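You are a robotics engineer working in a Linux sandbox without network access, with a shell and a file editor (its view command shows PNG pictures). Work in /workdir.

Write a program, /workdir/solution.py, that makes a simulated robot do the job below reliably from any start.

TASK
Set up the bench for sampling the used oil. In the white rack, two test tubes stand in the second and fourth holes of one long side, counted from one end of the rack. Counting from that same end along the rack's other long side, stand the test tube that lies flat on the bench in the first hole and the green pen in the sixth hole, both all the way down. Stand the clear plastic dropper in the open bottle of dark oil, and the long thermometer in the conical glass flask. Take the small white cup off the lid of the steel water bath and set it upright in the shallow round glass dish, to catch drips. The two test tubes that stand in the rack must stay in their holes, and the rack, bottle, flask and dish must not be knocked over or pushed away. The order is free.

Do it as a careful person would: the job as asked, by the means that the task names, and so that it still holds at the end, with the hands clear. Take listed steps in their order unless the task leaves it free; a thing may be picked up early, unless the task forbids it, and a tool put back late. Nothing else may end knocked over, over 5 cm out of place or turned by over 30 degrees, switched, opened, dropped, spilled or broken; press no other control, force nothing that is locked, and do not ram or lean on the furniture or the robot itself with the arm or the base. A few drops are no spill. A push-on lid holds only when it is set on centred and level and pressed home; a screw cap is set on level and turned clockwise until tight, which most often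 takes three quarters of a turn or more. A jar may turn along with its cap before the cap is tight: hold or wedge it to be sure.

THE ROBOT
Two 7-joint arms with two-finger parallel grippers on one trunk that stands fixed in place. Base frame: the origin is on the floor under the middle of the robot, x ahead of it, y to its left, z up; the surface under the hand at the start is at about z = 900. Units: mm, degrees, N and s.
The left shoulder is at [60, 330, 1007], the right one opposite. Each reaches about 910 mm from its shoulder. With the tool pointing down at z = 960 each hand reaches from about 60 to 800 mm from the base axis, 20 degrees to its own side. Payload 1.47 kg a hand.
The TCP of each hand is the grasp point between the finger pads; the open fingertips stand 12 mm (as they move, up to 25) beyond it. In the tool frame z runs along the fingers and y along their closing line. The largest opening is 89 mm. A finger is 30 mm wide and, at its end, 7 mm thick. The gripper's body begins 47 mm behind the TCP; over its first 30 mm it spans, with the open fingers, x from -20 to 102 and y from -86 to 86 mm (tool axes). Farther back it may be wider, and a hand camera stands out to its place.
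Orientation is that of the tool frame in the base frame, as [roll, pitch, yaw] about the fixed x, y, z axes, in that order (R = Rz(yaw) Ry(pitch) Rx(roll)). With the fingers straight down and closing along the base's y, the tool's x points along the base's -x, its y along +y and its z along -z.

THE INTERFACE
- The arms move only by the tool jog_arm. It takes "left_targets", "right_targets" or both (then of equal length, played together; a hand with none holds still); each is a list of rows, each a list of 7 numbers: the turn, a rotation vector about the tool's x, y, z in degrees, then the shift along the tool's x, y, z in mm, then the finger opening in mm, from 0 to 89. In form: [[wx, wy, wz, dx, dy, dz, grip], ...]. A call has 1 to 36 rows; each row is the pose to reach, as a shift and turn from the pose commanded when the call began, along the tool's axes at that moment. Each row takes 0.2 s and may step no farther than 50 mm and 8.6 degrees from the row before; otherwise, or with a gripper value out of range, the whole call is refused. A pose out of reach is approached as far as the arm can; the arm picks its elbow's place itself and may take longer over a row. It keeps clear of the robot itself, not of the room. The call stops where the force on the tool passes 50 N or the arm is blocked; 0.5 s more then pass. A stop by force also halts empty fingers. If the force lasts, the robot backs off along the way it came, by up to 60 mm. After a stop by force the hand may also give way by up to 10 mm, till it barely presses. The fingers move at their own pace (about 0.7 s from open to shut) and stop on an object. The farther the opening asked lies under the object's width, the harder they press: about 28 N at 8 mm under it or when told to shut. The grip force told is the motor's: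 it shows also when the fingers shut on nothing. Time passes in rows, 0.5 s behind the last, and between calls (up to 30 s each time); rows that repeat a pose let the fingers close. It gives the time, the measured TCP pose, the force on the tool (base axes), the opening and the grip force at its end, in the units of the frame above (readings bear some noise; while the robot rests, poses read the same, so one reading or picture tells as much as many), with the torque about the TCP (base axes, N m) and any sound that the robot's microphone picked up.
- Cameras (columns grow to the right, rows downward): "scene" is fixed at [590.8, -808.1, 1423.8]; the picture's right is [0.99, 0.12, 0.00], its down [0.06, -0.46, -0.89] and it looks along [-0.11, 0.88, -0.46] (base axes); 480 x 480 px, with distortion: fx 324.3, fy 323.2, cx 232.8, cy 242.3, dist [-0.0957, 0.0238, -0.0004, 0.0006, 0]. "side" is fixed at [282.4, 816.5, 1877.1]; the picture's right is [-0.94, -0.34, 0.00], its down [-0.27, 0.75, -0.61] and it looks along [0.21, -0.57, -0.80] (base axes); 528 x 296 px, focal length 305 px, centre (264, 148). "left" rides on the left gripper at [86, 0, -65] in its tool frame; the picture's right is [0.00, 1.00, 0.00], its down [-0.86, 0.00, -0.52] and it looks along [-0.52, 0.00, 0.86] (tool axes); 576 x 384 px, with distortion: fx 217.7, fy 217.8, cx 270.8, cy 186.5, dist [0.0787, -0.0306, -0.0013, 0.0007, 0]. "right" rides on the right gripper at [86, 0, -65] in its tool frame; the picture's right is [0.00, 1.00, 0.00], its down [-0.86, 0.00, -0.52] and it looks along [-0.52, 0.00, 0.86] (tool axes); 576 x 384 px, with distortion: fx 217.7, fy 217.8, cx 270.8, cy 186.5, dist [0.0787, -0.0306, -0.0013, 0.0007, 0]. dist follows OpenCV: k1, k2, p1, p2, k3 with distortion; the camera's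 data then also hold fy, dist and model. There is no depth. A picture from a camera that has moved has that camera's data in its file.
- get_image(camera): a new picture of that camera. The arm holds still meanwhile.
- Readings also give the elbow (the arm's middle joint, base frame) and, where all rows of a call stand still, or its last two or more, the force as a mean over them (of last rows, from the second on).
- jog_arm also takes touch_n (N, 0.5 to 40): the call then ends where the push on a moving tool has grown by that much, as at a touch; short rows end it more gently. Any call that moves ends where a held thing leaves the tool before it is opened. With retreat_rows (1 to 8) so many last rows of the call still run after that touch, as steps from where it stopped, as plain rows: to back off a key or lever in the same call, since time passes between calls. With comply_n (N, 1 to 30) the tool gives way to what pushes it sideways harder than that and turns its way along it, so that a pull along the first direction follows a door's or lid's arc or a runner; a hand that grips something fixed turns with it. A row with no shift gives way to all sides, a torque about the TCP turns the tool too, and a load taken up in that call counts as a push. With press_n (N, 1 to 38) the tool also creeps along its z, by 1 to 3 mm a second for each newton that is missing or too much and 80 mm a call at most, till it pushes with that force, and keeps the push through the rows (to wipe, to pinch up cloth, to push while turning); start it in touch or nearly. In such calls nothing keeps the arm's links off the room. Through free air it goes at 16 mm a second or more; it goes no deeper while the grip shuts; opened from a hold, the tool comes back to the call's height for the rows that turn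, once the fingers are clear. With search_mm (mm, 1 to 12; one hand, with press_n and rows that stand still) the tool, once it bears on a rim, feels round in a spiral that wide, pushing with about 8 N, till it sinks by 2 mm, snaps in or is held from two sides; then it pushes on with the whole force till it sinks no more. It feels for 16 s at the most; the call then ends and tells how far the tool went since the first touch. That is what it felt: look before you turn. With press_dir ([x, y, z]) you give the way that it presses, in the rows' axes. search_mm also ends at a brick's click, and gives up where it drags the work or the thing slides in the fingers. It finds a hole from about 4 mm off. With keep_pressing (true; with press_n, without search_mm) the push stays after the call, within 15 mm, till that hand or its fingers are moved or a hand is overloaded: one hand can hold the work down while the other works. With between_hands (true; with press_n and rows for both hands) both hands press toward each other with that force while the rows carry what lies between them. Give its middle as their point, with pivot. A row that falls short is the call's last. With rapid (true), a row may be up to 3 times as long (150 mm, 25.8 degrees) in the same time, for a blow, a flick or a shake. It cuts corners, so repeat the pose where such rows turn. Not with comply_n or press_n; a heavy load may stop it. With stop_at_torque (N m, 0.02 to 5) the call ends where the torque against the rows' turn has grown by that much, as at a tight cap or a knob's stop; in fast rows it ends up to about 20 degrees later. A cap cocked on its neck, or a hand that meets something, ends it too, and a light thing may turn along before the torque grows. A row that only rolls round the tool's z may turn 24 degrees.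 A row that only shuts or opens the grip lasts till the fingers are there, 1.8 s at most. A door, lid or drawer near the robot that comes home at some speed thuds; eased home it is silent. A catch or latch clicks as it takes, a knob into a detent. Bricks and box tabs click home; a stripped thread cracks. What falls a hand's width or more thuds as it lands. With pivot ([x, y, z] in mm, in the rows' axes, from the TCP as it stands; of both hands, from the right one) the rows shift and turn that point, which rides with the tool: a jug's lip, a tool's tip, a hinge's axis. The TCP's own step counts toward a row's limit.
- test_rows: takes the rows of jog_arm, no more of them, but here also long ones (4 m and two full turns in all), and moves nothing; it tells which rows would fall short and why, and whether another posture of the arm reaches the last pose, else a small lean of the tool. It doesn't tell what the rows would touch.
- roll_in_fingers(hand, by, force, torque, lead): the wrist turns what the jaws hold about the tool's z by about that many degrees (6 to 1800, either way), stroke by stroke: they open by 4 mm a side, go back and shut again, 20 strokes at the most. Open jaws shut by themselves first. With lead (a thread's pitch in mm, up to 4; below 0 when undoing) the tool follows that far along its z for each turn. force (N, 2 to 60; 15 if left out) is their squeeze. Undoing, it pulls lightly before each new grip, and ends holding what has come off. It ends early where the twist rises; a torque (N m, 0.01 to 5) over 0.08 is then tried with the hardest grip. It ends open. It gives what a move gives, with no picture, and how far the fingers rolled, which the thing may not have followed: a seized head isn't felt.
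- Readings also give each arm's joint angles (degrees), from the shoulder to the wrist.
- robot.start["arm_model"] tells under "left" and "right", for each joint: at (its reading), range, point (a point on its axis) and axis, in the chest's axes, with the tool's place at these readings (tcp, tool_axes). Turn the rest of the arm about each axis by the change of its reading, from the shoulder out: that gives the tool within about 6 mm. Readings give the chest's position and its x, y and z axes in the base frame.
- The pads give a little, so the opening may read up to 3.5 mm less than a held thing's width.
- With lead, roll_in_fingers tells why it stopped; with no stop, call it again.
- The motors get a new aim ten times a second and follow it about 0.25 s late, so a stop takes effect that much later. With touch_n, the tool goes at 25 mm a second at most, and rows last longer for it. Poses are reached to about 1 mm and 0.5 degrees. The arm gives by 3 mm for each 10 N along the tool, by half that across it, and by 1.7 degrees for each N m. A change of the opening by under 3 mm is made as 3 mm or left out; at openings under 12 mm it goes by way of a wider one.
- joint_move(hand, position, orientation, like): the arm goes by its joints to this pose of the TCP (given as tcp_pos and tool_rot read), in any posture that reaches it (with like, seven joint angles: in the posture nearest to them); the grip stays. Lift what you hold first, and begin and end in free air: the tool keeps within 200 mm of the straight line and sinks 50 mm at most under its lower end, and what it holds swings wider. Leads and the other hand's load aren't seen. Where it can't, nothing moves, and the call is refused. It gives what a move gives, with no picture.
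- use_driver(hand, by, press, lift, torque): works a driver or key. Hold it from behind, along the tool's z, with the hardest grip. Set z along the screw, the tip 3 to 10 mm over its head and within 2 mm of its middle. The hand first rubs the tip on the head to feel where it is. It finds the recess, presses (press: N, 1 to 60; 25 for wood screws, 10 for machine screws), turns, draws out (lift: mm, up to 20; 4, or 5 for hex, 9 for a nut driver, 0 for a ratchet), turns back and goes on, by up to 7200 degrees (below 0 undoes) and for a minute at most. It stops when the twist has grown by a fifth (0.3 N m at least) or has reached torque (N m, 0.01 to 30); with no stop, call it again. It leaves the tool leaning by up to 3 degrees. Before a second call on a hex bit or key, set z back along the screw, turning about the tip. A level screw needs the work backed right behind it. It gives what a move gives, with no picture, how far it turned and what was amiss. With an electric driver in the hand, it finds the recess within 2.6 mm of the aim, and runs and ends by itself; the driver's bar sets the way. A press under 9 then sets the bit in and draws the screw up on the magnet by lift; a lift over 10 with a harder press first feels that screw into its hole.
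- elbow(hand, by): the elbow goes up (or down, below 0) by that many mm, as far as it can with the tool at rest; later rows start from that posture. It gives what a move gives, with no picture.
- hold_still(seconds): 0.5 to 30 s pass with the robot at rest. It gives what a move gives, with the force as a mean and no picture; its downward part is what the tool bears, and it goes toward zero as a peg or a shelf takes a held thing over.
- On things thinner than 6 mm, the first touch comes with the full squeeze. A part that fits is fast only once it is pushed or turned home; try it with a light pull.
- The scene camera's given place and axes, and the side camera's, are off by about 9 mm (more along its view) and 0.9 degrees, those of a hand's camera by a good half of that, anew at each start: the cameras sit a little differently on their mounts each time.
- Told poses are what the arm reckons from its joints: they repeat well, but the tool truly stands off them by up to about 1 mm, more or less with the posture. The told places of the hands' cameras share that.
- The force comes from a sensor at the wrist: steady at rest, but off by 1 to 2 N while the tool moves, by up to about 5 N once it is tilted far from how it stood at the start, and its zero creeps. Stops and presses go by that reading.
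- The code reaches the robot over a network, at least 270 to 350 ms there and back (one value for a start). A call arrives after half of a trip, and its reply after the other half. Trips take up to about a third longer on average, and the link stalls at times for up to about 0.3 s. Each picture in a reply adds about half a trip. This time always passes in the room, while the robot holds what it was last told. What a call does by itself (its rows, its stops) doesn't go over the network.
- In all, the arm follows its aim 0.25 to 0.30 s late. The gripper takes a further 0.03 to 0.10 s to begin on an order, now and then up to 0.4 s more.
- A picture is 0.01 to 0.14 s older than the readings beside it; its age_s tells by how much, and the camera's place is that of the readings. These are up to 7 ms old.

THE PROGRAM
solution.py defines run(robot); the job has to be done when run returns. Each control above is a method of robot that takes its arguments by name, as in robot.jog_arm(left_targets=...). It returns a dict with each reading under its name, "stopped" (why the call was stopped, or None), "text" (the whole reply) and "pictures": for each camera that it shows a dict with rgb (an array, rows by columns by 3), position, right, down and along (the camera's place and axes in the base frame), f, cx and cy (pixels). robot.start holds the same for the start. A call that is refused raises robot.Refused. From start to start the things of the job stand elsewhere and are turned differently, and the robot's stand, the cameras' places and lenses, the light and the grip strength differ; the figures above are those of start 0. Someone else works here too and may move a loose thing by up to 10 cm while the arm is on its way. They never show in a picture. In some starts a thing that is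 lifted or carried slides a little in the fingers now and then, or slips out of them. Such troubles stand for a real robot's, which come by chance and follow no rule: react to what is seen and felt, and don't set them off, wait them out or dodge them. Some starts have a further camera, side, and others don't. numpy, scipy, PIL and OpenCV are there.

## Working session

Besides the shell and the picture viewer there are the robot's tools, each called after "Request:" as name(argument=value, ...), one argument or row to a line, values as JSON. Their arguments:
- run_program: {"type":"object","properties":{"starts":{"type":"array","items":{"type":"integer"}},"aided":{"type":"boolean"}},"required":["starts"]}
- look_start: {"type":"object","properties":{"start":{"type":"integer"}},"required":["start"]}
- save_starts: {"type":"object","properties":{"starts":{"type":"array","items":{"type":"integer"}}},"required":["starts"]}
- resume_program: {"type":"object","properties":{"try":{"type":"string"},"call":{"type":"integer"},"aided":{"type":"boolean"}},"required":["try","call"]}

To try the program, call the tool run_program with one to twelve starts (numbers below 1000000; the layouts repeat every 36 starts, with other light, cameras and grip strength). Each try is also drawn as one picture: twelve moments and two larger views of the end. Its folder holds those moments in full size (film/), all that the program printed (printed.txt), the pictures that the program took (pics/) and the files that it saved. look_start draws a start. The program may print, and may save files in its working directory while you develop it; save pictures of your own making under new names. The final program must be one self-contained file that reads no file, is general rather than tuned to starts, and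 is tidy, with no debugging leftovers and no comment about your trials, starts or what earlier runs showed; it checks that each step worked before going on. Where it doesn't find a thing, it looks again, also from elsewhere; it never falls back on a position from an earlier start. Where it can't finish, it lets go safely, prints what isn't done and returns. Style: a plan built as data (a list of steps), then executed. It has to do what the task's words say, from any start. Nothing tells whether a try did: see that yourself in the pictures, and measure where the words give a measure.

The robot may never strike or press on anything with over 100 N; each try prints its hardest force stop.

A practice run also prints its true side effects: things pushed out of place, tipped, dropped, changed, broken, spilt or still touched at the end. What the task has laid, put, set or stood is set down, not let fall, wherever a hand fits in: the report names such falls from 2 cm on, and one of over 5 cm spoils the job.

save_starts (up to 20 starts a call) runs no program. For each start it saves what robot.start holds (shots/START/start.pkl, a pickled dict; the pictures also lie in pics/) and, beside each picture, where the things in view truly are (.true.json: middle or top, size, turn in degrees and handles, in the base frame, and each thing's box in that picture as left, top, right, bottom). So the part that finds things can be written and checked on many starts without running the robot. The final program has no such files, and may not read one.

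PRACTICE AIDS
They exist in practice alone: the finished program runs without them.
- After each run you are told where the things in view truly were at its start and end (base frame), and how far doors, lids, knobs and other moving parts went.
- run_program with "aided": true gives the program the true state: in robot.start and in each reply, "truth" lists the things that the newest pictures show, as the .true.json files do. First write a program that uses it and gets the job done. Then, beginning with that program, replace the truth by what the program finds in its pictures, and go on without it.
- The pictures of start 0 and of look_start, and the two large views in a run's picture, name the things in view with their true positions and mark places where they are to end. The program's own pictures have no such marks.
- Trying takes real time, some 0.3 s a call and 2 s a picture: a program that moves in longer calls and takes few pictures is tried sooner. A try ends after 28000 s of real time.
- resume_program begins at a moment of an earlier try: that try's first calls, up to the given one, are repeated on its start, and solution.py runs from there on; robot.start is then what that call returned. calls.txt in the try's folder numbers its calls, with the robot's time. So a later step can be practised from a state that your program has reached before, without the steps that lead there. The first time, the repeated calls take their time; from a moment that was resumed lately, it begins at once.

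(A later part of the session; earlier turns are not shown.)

```bash
cd /workdir; wc -l parts/*.py dev/*.py; cat parts/p0_head.py parts/p1_kin.py
```

```text
    13 parts/p0_head.py
   148 parts/p1_kin.py
   245 parts/p2_space.py
   241 parts/p3_view.py
   124 parts/p4_calib.py
   141 parts/p5_things.py
   230 parts/p6_ways.py
   127 parts/p7_arms.py
    72 parts/p81_bench.py
    64 parts/p82_rings.py
   330 parts/p9_work.py
    75 dev/aid.py
    20 dev/cal.py
     8 dev/cl.py
    16 dev/col.py
     5 dev/d2.py
    31 dev/dry.py
    18 dev/dv.py
    27 dev/e1.py
    22 dev/e2.py
    39 dev/e3.py
    20 dev/e4.py
    64 dev/ex.py
    39 dev/k0.py
    34 dev/lg.py
     4 dev/lib.py
    15 dev/mont.py
    16 dev/mv.py
    10 dev/r0.py
     9 dev/r1.py
    13 dev/r2.py
    27 dev/r3.py
    26 dev/r4.py
    10 dev/r4h.py
    20 dev/r5.py
    12 dev/r6.py
     6 dev/r7.py
    10 dev/s1.py
    20 dev/s2.py
    13 dev/s3.py
    15 dev/s4.py
    15 dev/s5.py
    13 dev/s6.py
    23 dev/s7.py
    23 dev/s8.py
     7 dev/sh.py
     9 dev/t1.py
     7 dev/t10.py
     4 dev/t11.py
     9 dev/t12.py
    24 dev/t13.py
    22 dev/t14.py
    17 dev/t15.py
    16 dev/t16.py
    13 dev/t17.py
     8 dev/t18.py
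     9 dev/t2.py
    12 dev/t3.py
    25 dev/t4.py
    19 dev/t5.py
    17 dev/t6.py
     4 dev/t7.py
     4 dev/t8.py
    25 dev/t9.py
    10 dev/tab.py
    40 dev/tab2.py
    25 dev/truthy.py
    49 dev/vw.py
  2828 total
import warnings
from contextlib import suppress
from copy import copy
from dataclasses import dataclass
from functools import lru_cache
from itertools import product

import cv2
import numpy as np
from scipy import ndimage
from scipy.optimize import least_squares
from scipy.spatial.transform import Rotation

# ---------------------------------------------------------------- geometry and kinematics

UP = np.array([0.0, 0.0, 1.0])
HANDS = ('left', 'right')
OTHER = {'left': 'right', 'right': 'left'}
SHOULDER = {'left': np.array([60.0, 330.0, 1007.0]), 'right': np.array([60.0, -330.0, 1007.0])}
LINKS = ((0, 0, 0), (-90, 0, 0), (90, 0, 293), (90, 52.5, 0), (90, 77.5, 342.5), (90, 0, 0), (-90, 76, 97))
FLANGE_TO_TCP = 149.8
JOINT_SIGN = {'left': np.array([-1, 1, -1, -1, -1, 1, -1.0]), 'right': np.array([1, 1, 1, -1, 1, 1, 1.0])}
JOINT_ZERO = np.array([0, 0, 0, 180, 0, 0, 0.0])
JOINT_LOW = np.array([-175, -116, -175, 24, -175, -95, -175.0])
JOINT_HIGH = np.array([175, 118, 175, 165, 175, 178, 175.0])


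def unit(v):
    v = np.asarray(v, float)
    return v / np.maximum(np.linalg.norm(v, axis=-1, keepdims=True), 1e-12)


def heading(degrees):
    a = np.radians(degrees)
    return np.stack([np.cos(a), np.sin(a), np.zeros_like(a)], -1)


def bearing(v):
    return float(np.degrees(np.arctan2(v[1], v[0])))


def wrap(degrees):
    return (np.asarray(degrees) + 180.0) % 360.0 - 180.0


def turn(axis, degrees):
    return Rotation.from_rotvec(unit(axis) * np.radians(degrees)).as_matrix()


def pose(rotation, position):
    m = np.eye(4)
    m[:3, :3], m[:3, 3] = rotation, position
    return m


def tool_axes(x, z):
    return np.stack([x, np.cross(z, x), z], 1)


def shifted(m, by):
    return pose(m[:3, :3], m[:3, 3] + by)


def apply(m, points):
    return np.asarray(points, float) @ m[:3, :3].T + m[:3, 3]


def pose_gap(a, b):
    """Distance and angle between two poses."""
    angle = Rotation.from_matrix(a[:3, :3].T @ b[:3, :3]).magnitude()
    return float(np.linalg.norm(a[:3, 3] - b[:3, 3])), float(np.degrees(angle))


def link_matrix(index, theta):
    alpha, a, d = LINKS[index]
    ca, sa = np.cos(np.radians(alpha)), np.sin(np.radians(alpha))
    c, s = np.cos(theta), np.sin(theta)
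    m = np.zeros(np.shape(theta) + (4, 4))
    m[..., 0, 0], m[..., 0, 1], m[..., 0, 3] = c, -s, a
    m[..., 1, 0], m[..., 1, 1], m[..., 1, 2], m[..., 1, 3] = s * ca, c * ca, -sa, -sa * d
    m[..., 2, 0], m[..., 2, 1], m[..., 2, 2], m[..., 2, 3] = s * sa, c * sa, ca, ca * d
    m[..., 3, 3] = 1.0
    return m


def link_frames(hand, joints):
    """Frames of the seven links and of the tool, for joint readings of shape (..., 7)."""
    theta = np.radians(np.asarray(joints, float) * JOINT_SIGN[hand] + JOINT_ZERO)
    m = pose(np.eye(3), SHOULDER[hand])
    frames = []
    for i in range(7):
        m = m @ link_matrix(i, theta[..., i])
        frames.append(m)
    frames.append(m @ pose(np.eye(3), [0, 0, FLANGE_TO_TCP]))
    return np.stack(frames, -3)


def postures(hand, tool, step=4.0):
    """All postures that put the tool at this pose, sampled along the last joint."""
    t7 = np.radians(np.arange(-174.0, 174.1, step))
    f6 = tool @ pose(np.eye(3), [0, 0, -FLANGE_TO_TCP]) @ np.linalg.inv(link_matrix(6, t7))
    u6 = np.einsum('nji,nj->ni', f6[:, :3, :3], SHOULDER[hand] - f6[:, :3, 3])
    upper, fore = np.array([-52.5, -293.0]), np.array([77.5, -342.5])
    lu, lf = np.linalg.norm(upper), np.linalg.norm(fore)
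    cosine = (lu ** 2 + lf ** 2 - (u6 ** 2).sum(1)) / (2 * lu * lf)
    start = np.arctan2(upper[1], upper[0])
    t4 = np.arccos(np.clip(cosine, -1, 1)) + start - np.arctan2(fore[1], fore[0])
    ax, az = lu * np.cos(start - t4) - fore[0], fore[1] - lu * np.sin(start - t4)
    sine = az / np.maximum(np.hypot(u6[:, 0], u6[:, 1]), 1e-9)
    ok = (np.abs(cosine) < 1) & (np.abs(sine) < 1)
    if not ok.any():
        return np.zeros((0, 7))
    t7, f6, u6, t4, ax, sine = (x[ok] for x in (t7, f6, u6, t4, ax, sine))
    found = []
    for branch in (np.arcsin(sine), np.pi - np.arcsin(sine)):
        t6 = branch - np.arctan2(u6[:, 1], u6[:, 0])
        t5 = np.arctan2(0 * ax, ax) - np.arctan2(-u6[:, 2], np.cos(t6) * u6[:, 0] - np.sin(t6) * u6[:, 1])
        r = f6[:, :3, :3] @ (link_matrix(3, t4) @ link_matrix(4, t5) @ link_matrix(5, t6))[:, :3, :3].swapaxes(1, 2)
        t1, t3 = np.arctan2(r[:, 1, 2], r[:, 0, 2]), np.arctan2(r[:, 2, 1], -r[:, 2, 0])
        t2 = np.arccos(np.clip(r[:, 2, 2], -1, 1))
        found.append(np.stack([t1, t2, t3, t4, t5, t6, t7], 1))
        found.append(np.stack([t1 + np.pi, -t2, t3 + np.pi, t4, t5, t6, t7], 1))
    joints = wrap((np.degrees(np.concatenate(found)) - JOINT_ZERO) * JOINT_SIGN[hand])
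    return joints[joint_margin(joints) > 0]


def joint_margin(joints):
    return np.minimum(joints - JOINT_LOW, JOINT_HIGH - joints).min(-1)


def follow(hand, joints, tools):
    """Least-motion tracking of tool poses from postures (n, 7): gives (n, poses, 7) and who kept up."""
    q = np.array(joints, float)
    track, ok = [], np.ones(len(q), bool)
    for tool in tools:
        for _ in range(4):
            f = link_frames(hand, q)
            tcp = f[:, 7, :3, 3]
            spin = Rotation.from_matrix(tool[:3, :3] @ f[:, 7, :3, :3].swapaxes(1, 2)).as_rotvec()
            miss = np.concatenate([tool[:3, 3] - tcp, 300 * spin], 1)
            axes = f[:, :7, :3, 2] * JOINT_SIGN[hand][:, None]
            jac = np.concatenate([np.cross(axes, tcp[:, None] - f[:, :7, :3, 3]), 300 * axes], 2)
            gain = np.linalg.solve(jac.swapaxes(1, 2) @ jac + 25 * np.eye(6), miss[..., None])
            q = q + np.clip(np.degrees(jac @ gain)[..., 0], -12, 12)
        ok &= (np.linalg.norm(miss, axis=1) < 1.0) & (joint_margin(q) > 0)
        track.append(q)
    return np.stack(track, 1), ok


def between(a, b, mm=25.0, degrees=6.0):
    """Poses on the straight way from a (left out) to b."""
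    distance, angle = pose_gap(a, b)
    n = max(1, int(np.ceil(max(distance / mm, angle / degrees))))
    spin = Rotation.from_matrix(a[:3, :3].T @ b[:3, :3]).as_rotvec()
    return [pose(a[:3, :3] @ Rotation.from_rotvec(spin * k / n).as_matrix(),
                 a[:3, 3] + (b[:3, 3] - a[:3, 3]) * k / n) for k in range(1, n + 1)]


def along(corners, mm=25.0, degrees=6.0):
    """Poses on the straight ways from corner to corner, the first one included."""
    return [corners[0]] + [p for a, b in zip(corners, corners[1:]) for p in between(a, b, mm, degrees)]
```

```bash
cd /workdir; cat parts/p2_space.py parts/p3_view.py
```

```text
# ---------------------------------------------------------------- what the arms must keep clear of

def beads(a, b, radius, end_radius=None, spacing=0.6):
    """Spheres (x, y, z, r) strung from a to b."""
    end_radius = radius if end_radius is None else end_radius
    n = 1 + int(np.ceil(np.linalg.norm(np.subtract(b, a)) / (spacing * min(radius, end_radius))))
    return np.linspace([*a, radius], [*b, end_radius], n)


ARM_SPHERES = (
    (0, beads((0, 0, -260), (0, 0, 0), 58, spacing=1.0)),
    (1, np.concatenate([beads((0, 0, 0), (0, 0, 80), 54), beads((0, 0, 80), (0, -120, 65), 54),
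                        beads((0, -130, 0), (0, -200, 0), 50)])),
    (2, beads((0, 0, -80), (52, 0, 0), 52)),
    (3, np.concatenate([beads((0, 0, 0), (0, 0, 85), 50), beads((0, 0, 85), (77, -80, 80), 48),
                        beads((77, -100, 0), (77, -200, 0), 45)])),
    (4, np.concatenate([beads((0, 0, -130), (0, 50, -50), 42), beads((0, 50, -50), (0, 50, 0), 43)])),
    (5, np.concatenate([beads((0, 0, 0), (76, -15, 0), 45), beads((76, -15, 0), (76, 85, 0), 41),
                        [[45, 35, 0, 40]]])),
)
LINK_SPHERES = {'right': ARM_SPHERES,
                'left': tuple((i, s * ([1, 1, -1, 1] if i % 2 else [1, -1, 1, 1])) for i, s in ARM_SPHERES)}


def fingertip(opening):
    """How far the fingertips stand beyond the TCP."""
    return 25.3 - 13.1 * (abs(opening - 20.0) / 69.0) ** 2.2


BODY_SPHERES = np.concatenate([
    beads((0, -29, -68), (0, 29, -68), 24), beads((0, -23, -95), (0, 23, -95), 31),
    beads((0, -15, -125), (0, 15, -125), 38), beads((40, 0, -130), (90, 0, -90), 11, spacing=1.5),
    [[95, 0, -82, 26], [-43, 0, -100, 27], [0, 45, -160, 15], [0, -45, -160, 15]]])


@lru_cache(maxsize=None)
def hand_spheres(opening):
    """The gripper with its camera and fingers, in the tool frame."""
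    parts = [BODY_SPHERES]
    half, tip = opening / 2, fingertip(opening)
    for side in (-1, 1):
        parts += [beads((-11, side * (half + 3.5), tip - 4), (11, side * (half + 3.5), tip - 4), 4, spacing=2)]
        parts += [beads((x, side * (half + 7), tip - 17), (x, side * (half + 8), tip - 48), 8, spacing=1.4)
                  for x in (-7, 7)]
        parts += [beads((0, side * (half + 15), tip - 56), (0, side * (48 + 0.55 * half), -50), 15, spacing=1.2),
                  [[0, side * (42 + 0.3 * half), -66, 16]]]
    return np.concatenate(parts)


def arm_spheres(hand, joints):
    """Spheres of the arm's links for postures (n, 7), shape (n, m, 4), and the tool poses."""
    frames = link_frames(hand, joints)
    return np.concatenate([placed(frames[:, i], s) for i, s in LINK_SPHERES[hand]], 1), frames[:, 7]


def placed(frames, spheres):
    """Spheres carried by frames (n, 4, 4)."""
    out = np.empty((len(frames), len(spheres), 4))
    out[..., :3] = spheres[:, :3] @ frames[:, :3, :3].swapaxes(1, 2) + frames[:, None, :3, 3]
    out[..., 3] = spheres[:, 3]
    return out


class Box:
    def __init__(self, frame, low, high):
        self.inverse = np.linalg.inv(frame)
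        self.middle, self.half = np.add(high, low) / 2, np.subtract(high, low) / 2

    def distance(self, points):
        d = np.abs(apply(self.inverse, points) - self.middle) - self.half
        return np.linalg.norm(np.maximum(d, 0), axis=-1) + np.minimum(d.max(-1), 0)


class Capsule:
    def __init__(self, a, b, radius):
        self.a, self.span, self.radius = np.array(a, float), np.subtract(b, a), radius

    def distance(self, points):
        d = points - self.a
        t = np.clip(d @ self.span / max(self.span @ self.span, 1e-9), 0, 1)
        return np.linalg.norm(d - t[..., None] * self.span, axis=-1) - self.radius


class Column:
    """An upright cylinder."""

    def __init__(self, centre, radius, top):
        self.centre, self.radius, self.top = np.array(centre[:2], float), radius, top

    def distance(self, points):
        side = np.linalg.norm(points[..., :2] - self.centre, axis=-1) - self.radius
        above = points[..., 2] - self.top
        return np.hypot(np.maximum(side, 0), np.maximum(above, 0)) + np.minimum(np.maximum(side, above), 0)


def gap(spheres, solids):
    """Least distance from each set of spheres (..., m, 4) to the solids."""
    least = np.full(spheres.shape[:-2], 1e3)
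    points = np.ascontiguousarray(spheres[..., :3])
    for solid in solids:
        least = np.minimum(least, (solid.distance(points) - spheres[..., 3]).min(-1))
    return least


def mutual_gap(a, b):
    """Least distance between sets of spheres (n, i, 4) and (n, j, 4) or (j, 4)."""
    pa, pb = a[..., :3], b[..., :3]
    square = (pa ** 2).sum(-1)[..., :, None] + (pb ** 2).sum(-1)[..., None, :] - 2 * pa @ pb.swapaxes(-1, -2)
    return (np.sqrt(np.maximum(square, 0)) - a[..., :, None, 3] - b[..., None, :, 3]).min((-1, -2))


TRUNK = [Box(np.eye(4), (-140, -440, 0), (170, 440, 745)), Capsule((-60, 0, 740), (-60, 0, 1480), 40),
         Box(np.eye(4), (-130, -110, 1430), (30, 110, 1560))]
NEAR_SHOULDER = sum(len(s) for i, s in ARM_SPHERES if i <= 2)
BEYOND_ELBOW = sum(len(s) for i, s in ARM_SPHERES if i <= 3)
BASE_COLUMN = len(ARM_SPHERES[0][1])
JOINT_SWEEP = np.array([12, 12, 8, 9, 4, 5, 2.5])  # about how many mm the hand moves for a degree of each joint
EASY_POSTURE = np.array([25, 5, 0, 85, 0, 50, 0])
EASY_RANGE = np.array([75, 55, 70, 70, 100, 100, 150])
LINK_ROOM = 18.0


class Space:
    """The room as one arm meets it, with a given opening and load."""

    def __init__(self, hand, solids, other_arm, opening, load=None):
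        self.hand, self.solids, self.other_arm = hand, list(solids) + TRUNK, other_arm
        self.tool = hand_spheres(opening)
        if load is not None:
            self.tool = np.concatenate([self.tool, load])

    def tool_gap(self, tools):
        return gap(placed(np.reshape(tools, (-1, 4, 4)), self.tool), self.solids)

    def link_gap(self, joints):
        links, tools = arm_spheres(self.hand, np.reshape(joints, (-1, 7)))
        tool = placed(tools, self.tool)
        moving = links[:, BASE_COLUMN:]
        own = mutual_gap(np.concatenate([links[:, BEYOND_ELBOW:], tool], 1), links[:, :NEAR_SHOULDER])
        own = np.minimum(own, mutual_gap(tool, links[:, NEAR_SHOULDER:BEYOND_ELBOW]))
        other = mutual_gap(np.concatenate([moving, tool], 1), self.other_arm)
        return np.minimum(gap(moving, self.solids), np.minimum(own + 10, other - 15))

    def gap(self, joints):
        joints = np.reshape(joints, (-1, 7))
        return np.minimum(self.link_gap(joints), self.tool_gap(link_frames(self.hand, joints)[:, 7]))

    def route(self, start, goal, rng, margin=32.0):
        """Postures to pass on the way to the goal (grown from both ends, then shortened), or None."""
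        ends = np.array([start, goal])
        end_room = self.gap(ends) - 4

        def free(a, b):
            way = np.linspace(a, b, 2 + int(sweep(b - a) / 30))
            for part in (way[2::6], way):
                needed = np.minimum((end_room + 0.06 * sweep(part[:, None] - ends)).min(1), margin)
                if len(part) and (self.gap(part) < needed).any():
                    return False
            return True

        def grow(tree, aim, longest):
            nodes, parents = tree
            near = int(np.argmin(sweep(np.array(nodes) - aim)))
            step = aim - nodes[near]
            new = nodes[near] + step * min(1.0, longest / max(sweep(step), 1e-6))
            if not free(nodes[near], new):
                return None
            nodes.append(new)
            parents.append(near)
            return new

        def branch(tree):
            nodes, parents = tree
            chain, i = [], len(nodes) - 1
            while i >= 0:
                chain.append(nodes[i])
                i = parents[i]
            return chain

        def shorten(way):
            for _ in range(3):
                way = [p for a, b in zip(way, way[1:]) for p in (a, (a + b) / 2)] + [way[-1]]
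                short, i = [way[0]], 0
                while i < len(way) - 1:
                    i = next((j for j in range(len(way) - 1, i + 1, -1) if free(way[i], way[j])), i + 1)
                    short.append(way[i])
                way = short
            return way

        if free(start, goal):
            return [goal]
        trees = [([start], [-1]), ([goal], [-1])]
        for k in range(1200):
            slack = 35 + k / 8
            aim = rng.uniform(np.maximum(ends.min(0) - slack, JOINT_LOW + 6), np.minimum(ends.max(0) + slack, JOINT_HIGH - 6))
            new = grow(trees[k % 2], aim, rng.uniform(200, 700))
            if new is not None and grow(trees[1 - k % 2], new, 1e9) is not None:
                return shorten(branch(trees[0])[::-1] + branch(trees[1])[1:])[1:]
        return None

    def best_posture(self, now, ways, shunned=()):
        """Of ways (cost, corners, ...) the cheapest that the arm can track: (cost, first posture, way), or None."""
        best = None
        for way in sorted(ways, key=lambda w: w[0]):
            if best is not None and way[0] + 8 > best[0]:
                break
            corners = way[1]
            q = postures(self.hand, corners[0], 7.0)
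            q = q[joint_margin(q) > 4]
            for bad in shunned:
                q = q[np.abs(q - bad).max(1) > 20]
            if not len(q):
                continue
            cost = way[0] + posture_cost(q, now)
            keep = np.argsort(cost)[:40]
            q, cost = q[keep], cost[keep]
            room, margin = self.link_gap(q), joint_margin(q)
            keep = np.argsort(cost + tightness(room, margin))[:14]
            keep = keep[room[keep] > LINK_ROOM]
            if not len(keep) or (best is not None and (cost + tightness(room, margin))[keep].min() > best[0]):
                continue
            q, cost, room, margin = q[keep], cost[keep], room[keep], margin[keep]
            if len(corners) > 1:
                track, ok = follow(self.hand, q, along(corners, 40.0, 10.0)[1:])
                room = np.minimum(room, self.link_gap(track).reshape(len(q), -1).min(1))
                margin = np.where(ok, np.minimum(margin, joint_margin(track).min(1)), -1.0)
            cost = np.where((room > LINK_ROOM) & (margin > 3), cost + tightness(room, margin), np.inf)
            if np.isfinite(cost.min()) and (best is None or cost.min() < best[0]):
                best = float(cost.min()), q[cost.argmin()], way
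        return best


def sweep(change):
    """Roughly how far the hand moves for a change of the joints."""
    return (np.abs(change) * JOINT_SWEEP).sum(-1)


def posture_cost(joints, now):
    """Grows with the way from the present posture and with how contorted the arm is."""
    contortion = np.maximum(np.abs(joints - EASY_POSTURE) - EASY_RANGE, 0).sum(-1)
    return sweep(joints - now) / 200 + contortion / 12


def tightness(room, margin):
    return 0.4 * np.maximum(65 - room, 0) + 0.6 * np.maximum(22 - margin, 0)
# ---------------------------------------------------------------- pictures

BENCH_Z = 900.0


class Mount:
    """Where a hand camera sits in the tool frame; it starts as told and is refined on the fingers and the rack."""

    def __init__(self, told):
        self.told, self.change = told, np.zeros(6)
        self.fingers, self.sightings = None, []

    def matrix(self, change=None):
        change = self.change if change is None else change
        return self.told @ pose(Rotation.from_rotvec(change[3:], degrees=True).as_matrix(), change[:3])


def picture_pose(picture):
    axes = np.stack([picture['right'], picture['down'], picture['along']], 1)
    return pose(Rotation.from_matrix(axes).as_matrix(), picture['position'])


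class View:
    """A picture with its camera; that of a hand is placed by the tool's pose and the mount."""

    def __init__(self, picture, hand=None, tool=None, mount=None, opening=89.0, load=None):
        self.rgb = np.asarray(picture['rgb'])
        self.hand, self.tool, self.mount, self.opening, self.load = hand, tool, mount, opening, load
        self.told = picture_pose(picture)
        self.focal = np.array([picture['f'], picture.get('fy', picture['f'])])
        self.centre = np.array([picture['cx'], picture['cy']])
        self.dist = np.array(picture.get('dist', np.zeros(5)), float)
        self.layers = {}

    @property
    def camera(self):
        return self.told if self.hand is None else self.tool @ self.mount.matrix()

    @property
    def eye(self):
        return self.camera[:3, 3]

    def project(self, points, camera=None):
        """Pixels of points (..., 3); far outside the picture for what lies behind or beside the camera."""
        camera = self.camera if camera is None else camera
        p = (points - camera[:3, 3]) @ camera[:3, :3]
        depth = np.maximum(p[..., 2], 1e-3)
        x, y = p[..., 0] / depth, p[..., 1] / depth
        r2 = np.minimum(x * x + y * y, 2.8)
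        k1, k2, p1, p2, k3 = self.dist
        scale = 1 + r2 * (k1 + r2 * (k2 + r2 * k3))
        u = x * scale + 2 * p1 * x * y + p2 * (r2 + 2 * x * x)
        v = y * scale + 2 * p2 * x * y + p1 * (r2 + 2 * y * y)
        pixels = np.stack([u, v], -1) * self.focal + self.centre
        pixels[(r2 >= 2.8) | (p[..., 2] < 1)] = -1000.0
        return pixels

    def rays(self, pixels):
        """Directions in the camera's frame, with a depth of one."""
        lens = np.array([[self.focal[0], 0, self.centre[0]], [0, self.focal[1], self.centre[1]], [0, 0, 1]])
        flat = cv2.undistortPoints(np.asarray(pixels, float).reshape(-1, 1, 2), lens, self.dist)[:, 0]
        return np.c_[flat, np.ones(len(flat))]

    def layer(self, name):
        if name not in self.layers:
            self.layers[name] = getattr(self, 'make_' + name)()
        return self.layers[name]

    def make_colour(self):
        return np.log(self.rgb.astype(np.float32) + 12)

    def make_light(self):
        return np.log(self.layer('grey') + 12)

    def make_slope(self):
        return np.dstack(slopes(blur(self.layer('light'), 1.2))[::-1])

    def make_green(self):
        return self.layer('colour') @ np.float32([-0.5, 1, -0.5])

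    def make_warm(self):
        return self.layer('colour') @ np.float32([1, 0, -1])

    def make_grey(self):
        return self.rgb.astype(np.float32) @ np.float32([0.3, 0.5, 0.2])

    def make_clear(self):
        """One where the picture shows the room, zero on the hand's own gripper and at the border."""
        clear = np.zeros(self.rgb.shape[:2], np.uint8)
        clear[2:-2, 2:-2] = 1
        if self.hand is not None:
            half, tip = self.opening / 2, fingertip(self.opening)
            boxes = [((-25, -55, -150), (25, 55, -45))]
            for side in (-1, 1):
                boxes += [((-16, side * (half - 1), tip + 1), (16, side * (half + 8), tip - 60)),
                          ((-16, side * half, tip - 12), (16, side * (half + 16), tip - 60)),
                          ((-18, side * (half + 2), tip - 42), (18, side * (half + 30), -60)),
                          ((-10, side * (half + 10), -32), (10, side * (63 + 0.55 * half), -60))]
            if self.load is not None:
                boxes += [(bead[:3] - bead[3], bead[:3] + bead[3]) for bead in self.load]
            slack = 1.0
            for a, b in boxes:
                low, high = np.minimum(a, b) - slack, np.maximum(a, b) + slack
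                solid = np.stack(np.meshgrid(*np.linspace(low, high, 7).T), -1).reshape(-1, 3)
                pixels = self.project(solid, self.mount.matrix())
                pixels = pixels[pixels[:, 0] > -900]
                if len(pixels) > 2:
                    cv2.fillConvexPoly(clear, cv2.convexHull(pixels.astype(np.int32)), 0)
        return clear.astype(np.float32)

    def read(self, name, pixels):
        """A layer's values at pixels (..., 2)."""
        shape = pixels.shape[:-1]
        flat = pixels.reshape(-1, 2).astype(np.float32)
        padded = np.zeros((-(-len(flat) // 1024) * 1024, 2), np.float32)
        padded[:len(flat)] = flat
        border = cv2.BORDER_CONSTANT if name == 'clear' else cv2.BORDER_REPLICATE
        values = cv2.remap(self.layer(name), padded.reshape(-1, 1024, 2), None, cv2.INTER_LINEAR, borderMode=border)
        return values.reshape(-1, *values.shape[2:])[:len(flat)].reshape(shape + values.shape[2:])

    def sees(self, points):
        return self.read('clear', self.project(np.asarray(points, float))) > 0.99

    def grain(self, points):
        """How many mm a pixel spans at these points."""
        return np.linalg.norm(points - self.eye, axis=-1) / self.focal[0]

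    def worth(self, points, coarsest):
        """From one where level details show sharply, to zero where a pixel spans the coarsest mm."""
        steep = (self.eye[2] - points[..., 2]) / np.linalg.norm(points - self.eye, axis=-1)
        span = self.grain(points) / np.sqrt(np.maximum(steep, 0.01))
        return np.float32(np.clip((1 - span / coarsest) / 0.55, 0, 1))

    def screened(self, points, screens):
        """Which of the points are hidden by one of these solids."""
        rise = np.maximum(self.eye[2] - points[..., 2:], 1.0)
        hidden = np.zeros(points.shape[:-1], bool)
        for height in (3, 25, 50, 75, 105, 135, 170, 220, 280) if screens else ():
            on_ray = points + (self.eye - points) * np.minimum(height / rise, 0.9)
            for solid in screens:
                hidden |= solid.distance(on_ray) < 3
        return hidden


class Patch:
    """A level grid of points, onto which pictures are laid."""

    def __init__(self, centre, size, step, yaw=0.0):
        self.step, self.yaw = step, yaw
        self.axes = np.array([heading(yaw), heading(yaw + 90.0)])
        self.shape = tuple(int(n) for n in np.ceil(np.broadcast_to(size, 2) / step))
        self.origin = np.array(centre, float) - (np.array(self.shape) - 1) / 2 * step @ self.axes
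        self.points = self.at(np.stack(np.indices(self.shape), -1))

    def at(self, index):
        return self.origin + np.asarray(index, float) * self.step @ self.axes

    def lay(self, view, name, screens=()):
        """The layer as it falls on the grid, and where the view covers the grid."""
        pixels = view.project(self.points)
        cover = view.read('clear', pixels) > 0.99
        skip = max(1, int(8 / self.step))
        hidden = view.screened(self.points[::skip, ::skip], screens)
        cover &= ~hidden.repeat(skip, 0).repeat(skip, 1)[:self.shape[0], :self.shape[1]]
        return view.read(name, pixels), cover.astype(np.float32)

    def ahead(self, image, offset):
        """For each place, the image's value at this offset from it."""
        di, dj = self.axes @ offset / self.step
        return cv2.warpAffine(image, np.array([[1, 0, -dj], [0, 1, -di]]), image.shape[::-1])

    def highest(self, image, border):
        """Where the image is highest, leaving out a border of that many mm, and its value there."""
        n = max(int(border / self.step), 1)
        inner = image[n:-n, n:-n]
        i, j = np.add(np.unravel_index(inner.argmax(), inner.shape), n)
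        index = i - 1 + summit(image[i - 1:i + 2, j])[0], j - 1 + summit(image[i, j - 1:j + 2])[0]
        return self.at(index), float(image[i, j])


def blur(image, sigma):
    return cv2.GaussianBlur(image, (0, 0), sigma)


def correlate(image, kernel):
    return cv2.filter2D(image, -1, np.float32(kernel), borderType=cv2.BORDER_CONSTANT)


def slopes(image):
    return cv2.Sobel(image, -1, 0, 1, scale=0.125), cv2.Sobel(image, -1, 1, 0, scale=0.125)


def peaks(score, count, spacing):
    """Indices of the highest local maxima."""
    score, found = score.copy(), []
    for _ in range(count):
        i, j = np.unravel_index(np.argmax(score), score.shape)
        found.append((int(i), int(j)))
        cv2.circle(score, (int(j), int(i)), int(spacing), -1e9, -1)
    return found


def summit(values):
    """Place of the maximum along the last axis, between samples, and its height."""
    i = np.clip(values.argmax(-1), 1, values.shape[-1] - 2)[..., None]
    a, b, c = (np.take_along_axis(values, i + k, -1)[..., 0] for k in (-1, 0, 1))
    return i[..., 0] + np.clip(0.5 * (a - c) / np.minimum(a - 2 * b + c, -1e-9), -1, 1), b


def onto_level(rays, camera, z):
    """Where rays of a camera meet the level z."""
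    d = rays @ camera[:3, :3].T
    return camera[:3, 3] + d * ((z - camera[2, 3]) / d[:, 2])[:, None]


class Trace:
    """Edges (bright toward the outward side) or dark lines, looked for across a curve as a view shows it."""

    def __init__(self, view, points, tangents, outward, reach, kind, camera=None, layer='grey', sigma=0.8):
        self.view = view
        start = view.project(points, camera)
        along = unit(view.project(points + 0.2 * tangents, camera) - start)
        self.normal = along[:, ::-1] * [1, -1]
        self.normal *= np.sign(((view.project(points + 0.2 * outward, camera) - start) * self.normal).sum(1))[:, None]
        steps = np.arange(-reach - 3.0, reach + 3.01, 0.5)
        line = start[:, None] + steps[:, None] * self.normal[:, None]
        profile = np.mean([view.read(layer, line + k * along[:, None]) for k in (-1, 0, 1)], 0)
        response = ndimage.gaussian_filter1d(profile, 2 * sigma, axis=1, order=1 if kind == 'edge' else 2)
        where, self.strength = summit(response[:, 6:-6] * (1 - 0.4 * (steps[6:-6] / reach) ** 2))
        self.pixels = start + (0.5 * where - reach)[:, None] * self.normal
        self.seen = view.read('clear', self.pixels) > 0.99

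    def misses(self, points, camera=None):
        """By how many pixels the curve lies outward of what was found."""
        return ((self.view.project(points, camera) - self.pixels) * self.normal).sum(1)


def circle(count):
    """Outward and tangent directions round a level circle."""
    angles = np.arange(count) * 360.0 / count
    return heading(angles), heading(angles + 90)
```

```bash
cd /workdir; cat parts/p4_calib.py parts/p5_things.py
```

```text
# ---------------------------------------------------------------- the rack, and the hand cameras' true places

RACK_TOP = 975.0
RACK_SIZE = (192.0, 68.0)
HOLE_LEVEL = 973.5  # the middle of the top plate
HOLE_RADIUS = 9.5
HOLES = np.array([[30.0 * (k - 2.5), side * 16.0, 0.0] for side in (-1, 1) for k in range(6)])


def finger_outline():
    """Points on the outline of the open fingers, with tangents and outward directions (tool frame)."""
    inner, outer, tip = 44.35, 51.0, 12.2
    edges = (((14.3, inner + 1.5, tip), (14.3, outer - 1.5, tip), (0, 0, 1), 4),
             ((12, inner, tip), (-12, inner, tip), (0, -1, 0.5), 12),
             ((-15, inner, tip - 5), (-15, inner, tip - 36), (0, -1, 0), 14),
             ((15, outer, tip - 3), (15, outer, tip - 20), (0, 1, 0), 10))
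    rows = [(p * flip, unit(np.subtract(b, a)) * flip, np.array(out) * flip)
            for flip in (np.array([1, 1, 1]), np.array([1, -1, 1])) for a, b, out, n in edges
            for p in np.linspace(a, b, n)]
    return [np.array(column) for column in zip(*rows)]


def fit_mount_to_fingers(view):
    """Finds the camera's shift on its mount from how the open fingers show in a picture."""
    points, tangents, outward = finger_outline()
    mount, best = view.mount, np.zeros(3)
    for span, step, pixels in (((14, 14, 28), 2.0, 3.0), ((3, 3, 5), 0.7, 1.5)):
        shifts = np.stack(np.meshgrid(*[np.arange(-s, s + 0.1, step) for s in span]), -1).reshape(-1, 3) + best
        camera = mount.matrix(np.zeros(6))
        normal = Trace(view, points, tangents, outward, 2, 'edge', camera).normal
        at = view.project(points - (shifts @ camera[:3, :3].T)[:, None], camera)
        bright, dark = view.read('light', at + pixels * normal), view.read('light', at - pixels * normal)
        best = shifts[np.clip(bright - dark, -0.3, 0.7).mean(1).argmax()]
    mount.change = np.r_[best, 0, 0, 0]
    mount.fingers = Trace(view, points, tangents, outward, 3, 'edge', mount.matrix())
    refit_mounts([mount])


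def refit_mounts(mounts):
    """Fits the mounts to the fingers' outlines and to all sightings of the rack's holes.

    Gives the rack's frame for each run of sightings, and the typical miss in pixels."""
    outline = finger_outline()[0]
    runs = {}
    for mount in mounts:
        for run, frame, _, _, _ in mount.sightings:
            runs.setdefault(run, frame)

    def frames(x):
        moves = x[7 * len(mounts):].reshape(-1, 3)
        return {run: frame @ pose(turn(UP, m[2]), [m[0], m[1], 0]) for (run, frame), m in zip(runs.items(), moves)}

    def hole_misses(x):
        racks = frames(x)
        return [((view.project(apply(racks[run], HOLES), view.tool @ mount.matrix(x[7 * k:7 * k + 6])) - pixels)
                 * good[:, None]).ravel()
                for k, mount in enumerate(mounts) for run, _, view, pixels, good in mount.sightings]

    def misses(x):
        out = hole_misses(x)
        for k, mount in enumerate(mounts):
            change, spread = x[7 * k:7 * k + 6], x[7 * k + 6]
            weight = 0.4 * np.clip(mount.fingers.strength / 8, 0, 1)
            out += [(mount.fingers.misses(outline, mount.matrix(change)) + spread) * weight,
                    change / [30, 30, 30, 1, 1, 1] * (0.5 if mount.sightings else 3.0), [spread * 0.3]]
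        return np.concatenate(out)

    start = np.concatenate([np.r_[mount.change, 0] for mount in mounts] + [np.zeros(3 * len(runs))])
    x = least_squares(misses, start, loss='soft_l1', f_scale=0.4, diff_step=None, x_scale='jac').x
    for k, mount in enumerate(mounts):
        mount.change = x[7 * k:7 * k + 6]
    left_over = np.abs(np.concatenate(hole_misses(x) + [[0.0]]))
    return frames(x), float(np.median(left_over[left_over > 0])) if left_over.any() else 0.0


def hole_map(patch, view):
    """How much each place of the patch looks like a hole in a bright plate, and how much the view counts there."""
    light, cover = patch.lay(view, 'light')
    di, dj = slopes(blur(light, 0.8 / patch.step))
    size = np.hypot(di, dj) + 0.012 * patch.step
    n = int(HOLE_RADIUS / patch.step) + 3
    i, j = np.indices((2 * n + 1, 2 * n + 1)) - n
    r = np.maximum(np.hypot(i, j), 1e-6)
    ring = np.exp(-0.5 * ((r * patch.step - HOLE_RADIUS + 0.5) / 1.3) ** 2)
    ring /= ring.sum()
    score = correlate(di / size * cover, ring * i / r) + correlate(dj / size * cover, ring * j / r)
    worth = view.worth(patch.points, 2.8)
    return score * worth, correlate(cover, ring) * worth


def search_rack(views, centre, size, yaws):
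    """The best place and turn of the twelve holes about the centre: the rack's frame and its score."""
    patch = Patch(np.r_[centre[:2], HOLE_LEVEL], size + 240, 1.5 if size < 400 else 2.5)
    maps = [hole_map(patch, view) for view in views]
    holes = sum(m[0] for m in maps) / (sum(m[1] for m in maps) + 0.15)
    beyond = np.array([[end * 105.0, side * 16.0, 0] for end in (-1, 1) for side in (-1, 1)])
    best = (-1.0, None)
    for yaw in yaws:
        total = sum(weight * patch.ahead(holes, turn(UP, yaw) @ point)
                    for points, weight in ((HOLES, 1.0), (beyond, -0.5)) for point in points)
        place, score = patch.highest(total / 12, 120)
        best = max(best, (score, pose(turn(UP, yaw), place)), key=lambda b: b[0])
    return best[1], best[0]


def sight_holes(view, frame):
    """Pixels of the holes' middles in a view, given the rack's frame to a few mm, and which are sure."""
    outward, tangents = circle(28)
    middles = apply(frame, HOLES)
    good = np.zeros(12, bool)
    for k, middle in enumerate(middles):
        for reach in (4.0, 2.0):
            pixels = max(1.5, reach / view.grain(middle))
            trace = Trace(view, middle + HOLE_RADIUS * outward, tangents, outward, pixels, 'edge', layer='light')
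            found = onto_level(view.rays(trace.pixels), view.camera, HOLE_LEVEL) - middle
            off = np.linalg.norm(found, axis=1) - HOLE_RADIUS
            weight = np.clip(trace.strength / 0.008, 0, 1) * trace.seen
            design, fit = np.c_[outward[:, :2], np.ones(28)], np.zeros(3)
            for _ in range(6):
                w = weight / (1 + ((off - design @ fit) / 0.7) ** 2)
                fit = np.linalg.solve(design.T @ (w[:, None] * design) + np.diag([0.05, 0.05, 1]), design.T @ (w * off))
            middle += [fit[0], fit[1], 0]
        good[k] = w.sum() > 14 and trace.seen.mean() > 0.9
    return view.project(middles), good
# ---------------------------------------------------------------- the furniture and the things

# The fixed furniture, in the frame of the bench (x away from its front edge, y to the left), which is found at each start.
BENCH_EDGE = 319.0
BATH = ((455, 297, 900), (920, 720, 1187))
FURNITURE_BOXES = {
    'bench': [((BENCH_EDGE - 9, -760, 780), (1300, 1600, 900))],
    'bath': [BATH],
    'centrifuge': [((575, -690, 900), (900, -395, 1082))],
    'others': [((690, 330, 1187), (890, 510, 1370)),
               ((900, -800, 1430), (1300, 1600, 1520)), ((1100, -800, 900), (1300, 1600, 1450)),
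               ((310, 770, 900), (570, 945, 1005)), ((630, 775, 900), (900, 960, 1700)),
               ((310, 1080, 900), (1200, 1600, 1700))],
}
FURNITURE_RODS = (
    ((545, 650, 1187), (545, 646, 1222), 6), ((545, 646, 1222), (545, 502, 1222), 7),
    ((545, 502, 1222), (545, 498, 1187), 6),
    ((556, 752, 1288), (600, 754, 1288), 16), ((604, 754, 1280), (608, 754, 1560), 17),
    ((604, 760, 1275), (625, 830, 1160), 22), ((603, 758, 1102), (680, 840, 1110), 12),
    ((608, 754, 1410), (600, 1200, 1480), 25),
    ((705, 453, 1307), (655, 361, 1302), 14), ((655, 361, 1302), (700, 340, 1187), 16),
    ((740, 330, 1310), (860, 190, 1050), 25), ((860, 190, 1050), (960, 100, 1050), 25),
    ((960, 100, 1050), (1060, 20, 1250), 25),
)
LID_Z = 1187.0


def furniture(bench):
    """The furniture's solids by name, for the bench's frame."""
    solids = {name: [Box(bench, *box) for box in boxes] for name, boxes in FURNITURE_BOXES.items()}
    solids['others'] += [Capsule(*apply(bench, [a, b]), radius) for a, b, radius in FURNITURE_RODS]
    return solids


@dataclass(frozen=True)
class RodKind:
    length: float
    radius: float       # where it is gripped
    height: float       # of its axis, as it lies
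    grips: tuple        # places to grip, measured from the end that goes down; the best first
    pitches: tuple      # how far the hand may lean toward the upper end as it grips
    back: float         # how far the hand draws back after letting go


RODS = {
    'test tube': RodKind(150.0, 8.0, 8.2, (122, 110), (0, 15, 30, -12, 45, 58), 45.0),
    'pen': RodKind(142.0, 6.0, 5.0, (114, 104), (0, 12, 25, -10, 45, 58), 45.0),
    'dropper': RodKind(155.0, 6.5, 6.5, (137,), (0, 12, 25, -10, 45), 55.0),
    'thermometer': RodKind(300.0, 5.5, 5.4, (195, 175, 220, 255), (0, 12, -10, 24), 100.0),
}


@dataclass(frozen=True)
class VesselKind:
    rim_z: float
    rim_radius: float
    floor_z: float
    outline: tuple      # (radius, top) of the columns that hold it


VESSELS = {
    'bottle': VesselKind(1033.0, 15.0, 903.5, ((32, 1010), (19, 1033))),
    'flask': VesselKind(1045.0, 17.0, 903.5, ((43, 940), (34, 975), (24, 1005), (19, 1045))),
    'dish': VesselKind(914.0, 43.5, 904.5, ((44, 914),)),
}
CUP_HEIGHT, CUP_RADIUS = 21.0, 15.0
TUBE_TOP = 1054.0
RACK_FLOOR = 904.0

GOAL_HOLE = {'test tube': 1, 'pen': 6}


@dataclass
class Rod:
    """A rod's place: the end that goes down, and the direction from there to the other end."""
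    foot: np.ndarray
    axis: np.ndarray

    def at(self, distance):
        return self.foot + np.multiply.outer(distance, self.axis)

    def moved(self, frame):
        return Rod(apply(frame, self.foot), frame[:3, :3] @ self.axis)


def rod_spheres(name, rod):
    return beads(rod.foot, rod.at(RODS[name].length), RODS[name].radius + 3, spacing=1.5)


@dataclass
class Rack:
    """The rack's frame at the level of its holes, and which of them hold the standing tubes."""
    frame: np.ndarray
    side: int

    def hole(self, number, with_tubes):
        return apply(self.frame, [30.0 * (number - 3.5), 16.0 * self.side * (1 if with_tubes else -1), 0])


class Bench:
    """What is known of the bench and of where the things on it are."""

    def __init__(self, frame):
        self.reframe(frame)
        self.places = {}
        self.stood = {}
        self.unseen = [Box(frame, (BENCH_EDGE + 90, -480, 880), (1000, 300, TUBE_TOP))]

    def reframe(self, frame):
        self.frame, self.furniture = frame, furniture(frame)

    def mouth(self, name, into):
        """The middle of the opening that a thing goes into, and the level of the floor under it."""
        if into == 'rack':
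            return self.places['rack'].hole(GOAL_HOLE[name], False), RACK_FLOOR
        return np.r_[self.places[into][:2], VESSELS[into].rim_z], VESSELS[into].floor_z

    def solids(self, without=()):
        named = dict(self.furniture, unseen=self.unseen)
        for name, place in self.places.items():
            if name in RODS:
                named[name] = [Capsule(place.foot, place.at(RODS[name].length), RODS[name].radius + 1)]
            elif name in VESSELS:
                named[name] = [Column(place, radius, top) for radius, top in VESSELS[name].outline]
            elif name == 'cup':
                named[name] = [Capsule(place - 10 * UP, place - 9 * UP, CUP_RADIUS + 2)]
            else:
                half = np.array([*RACK_SIZE, 0]) / 2
                named[name] = [Box(place.frame, -half - 74 * UP, half + 2 * UP)]
                named['standing tubes'] = [Column(place.hole(k, True), 11.0, TUBE_TOP) for k in (2, 4)]
        for name, into in self.stood.items():
            if name in RODS:
                mouth, floor = self.mouth(name, into)
                top = floor + RODS[name].length
                named[name] = [Column(mouth, {'rack': 13.0, 'bottle': 22.0, 'flask': 80.0}[into], top + 2)]
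        return [solid for name, solids in named.items() if name not in without for solid in solids]

    def screens(self, names):
        """What a camera cannot see through: the apparatus, and those of the named things that have been found."""
        things = self.solids([n for n in (*self.furniture, *self.places, *self.stood, 'unseen', 'standing tubes') if n not in names])
        return self.furniture['bath'] + self.furniture['centrifuge'] + things
```

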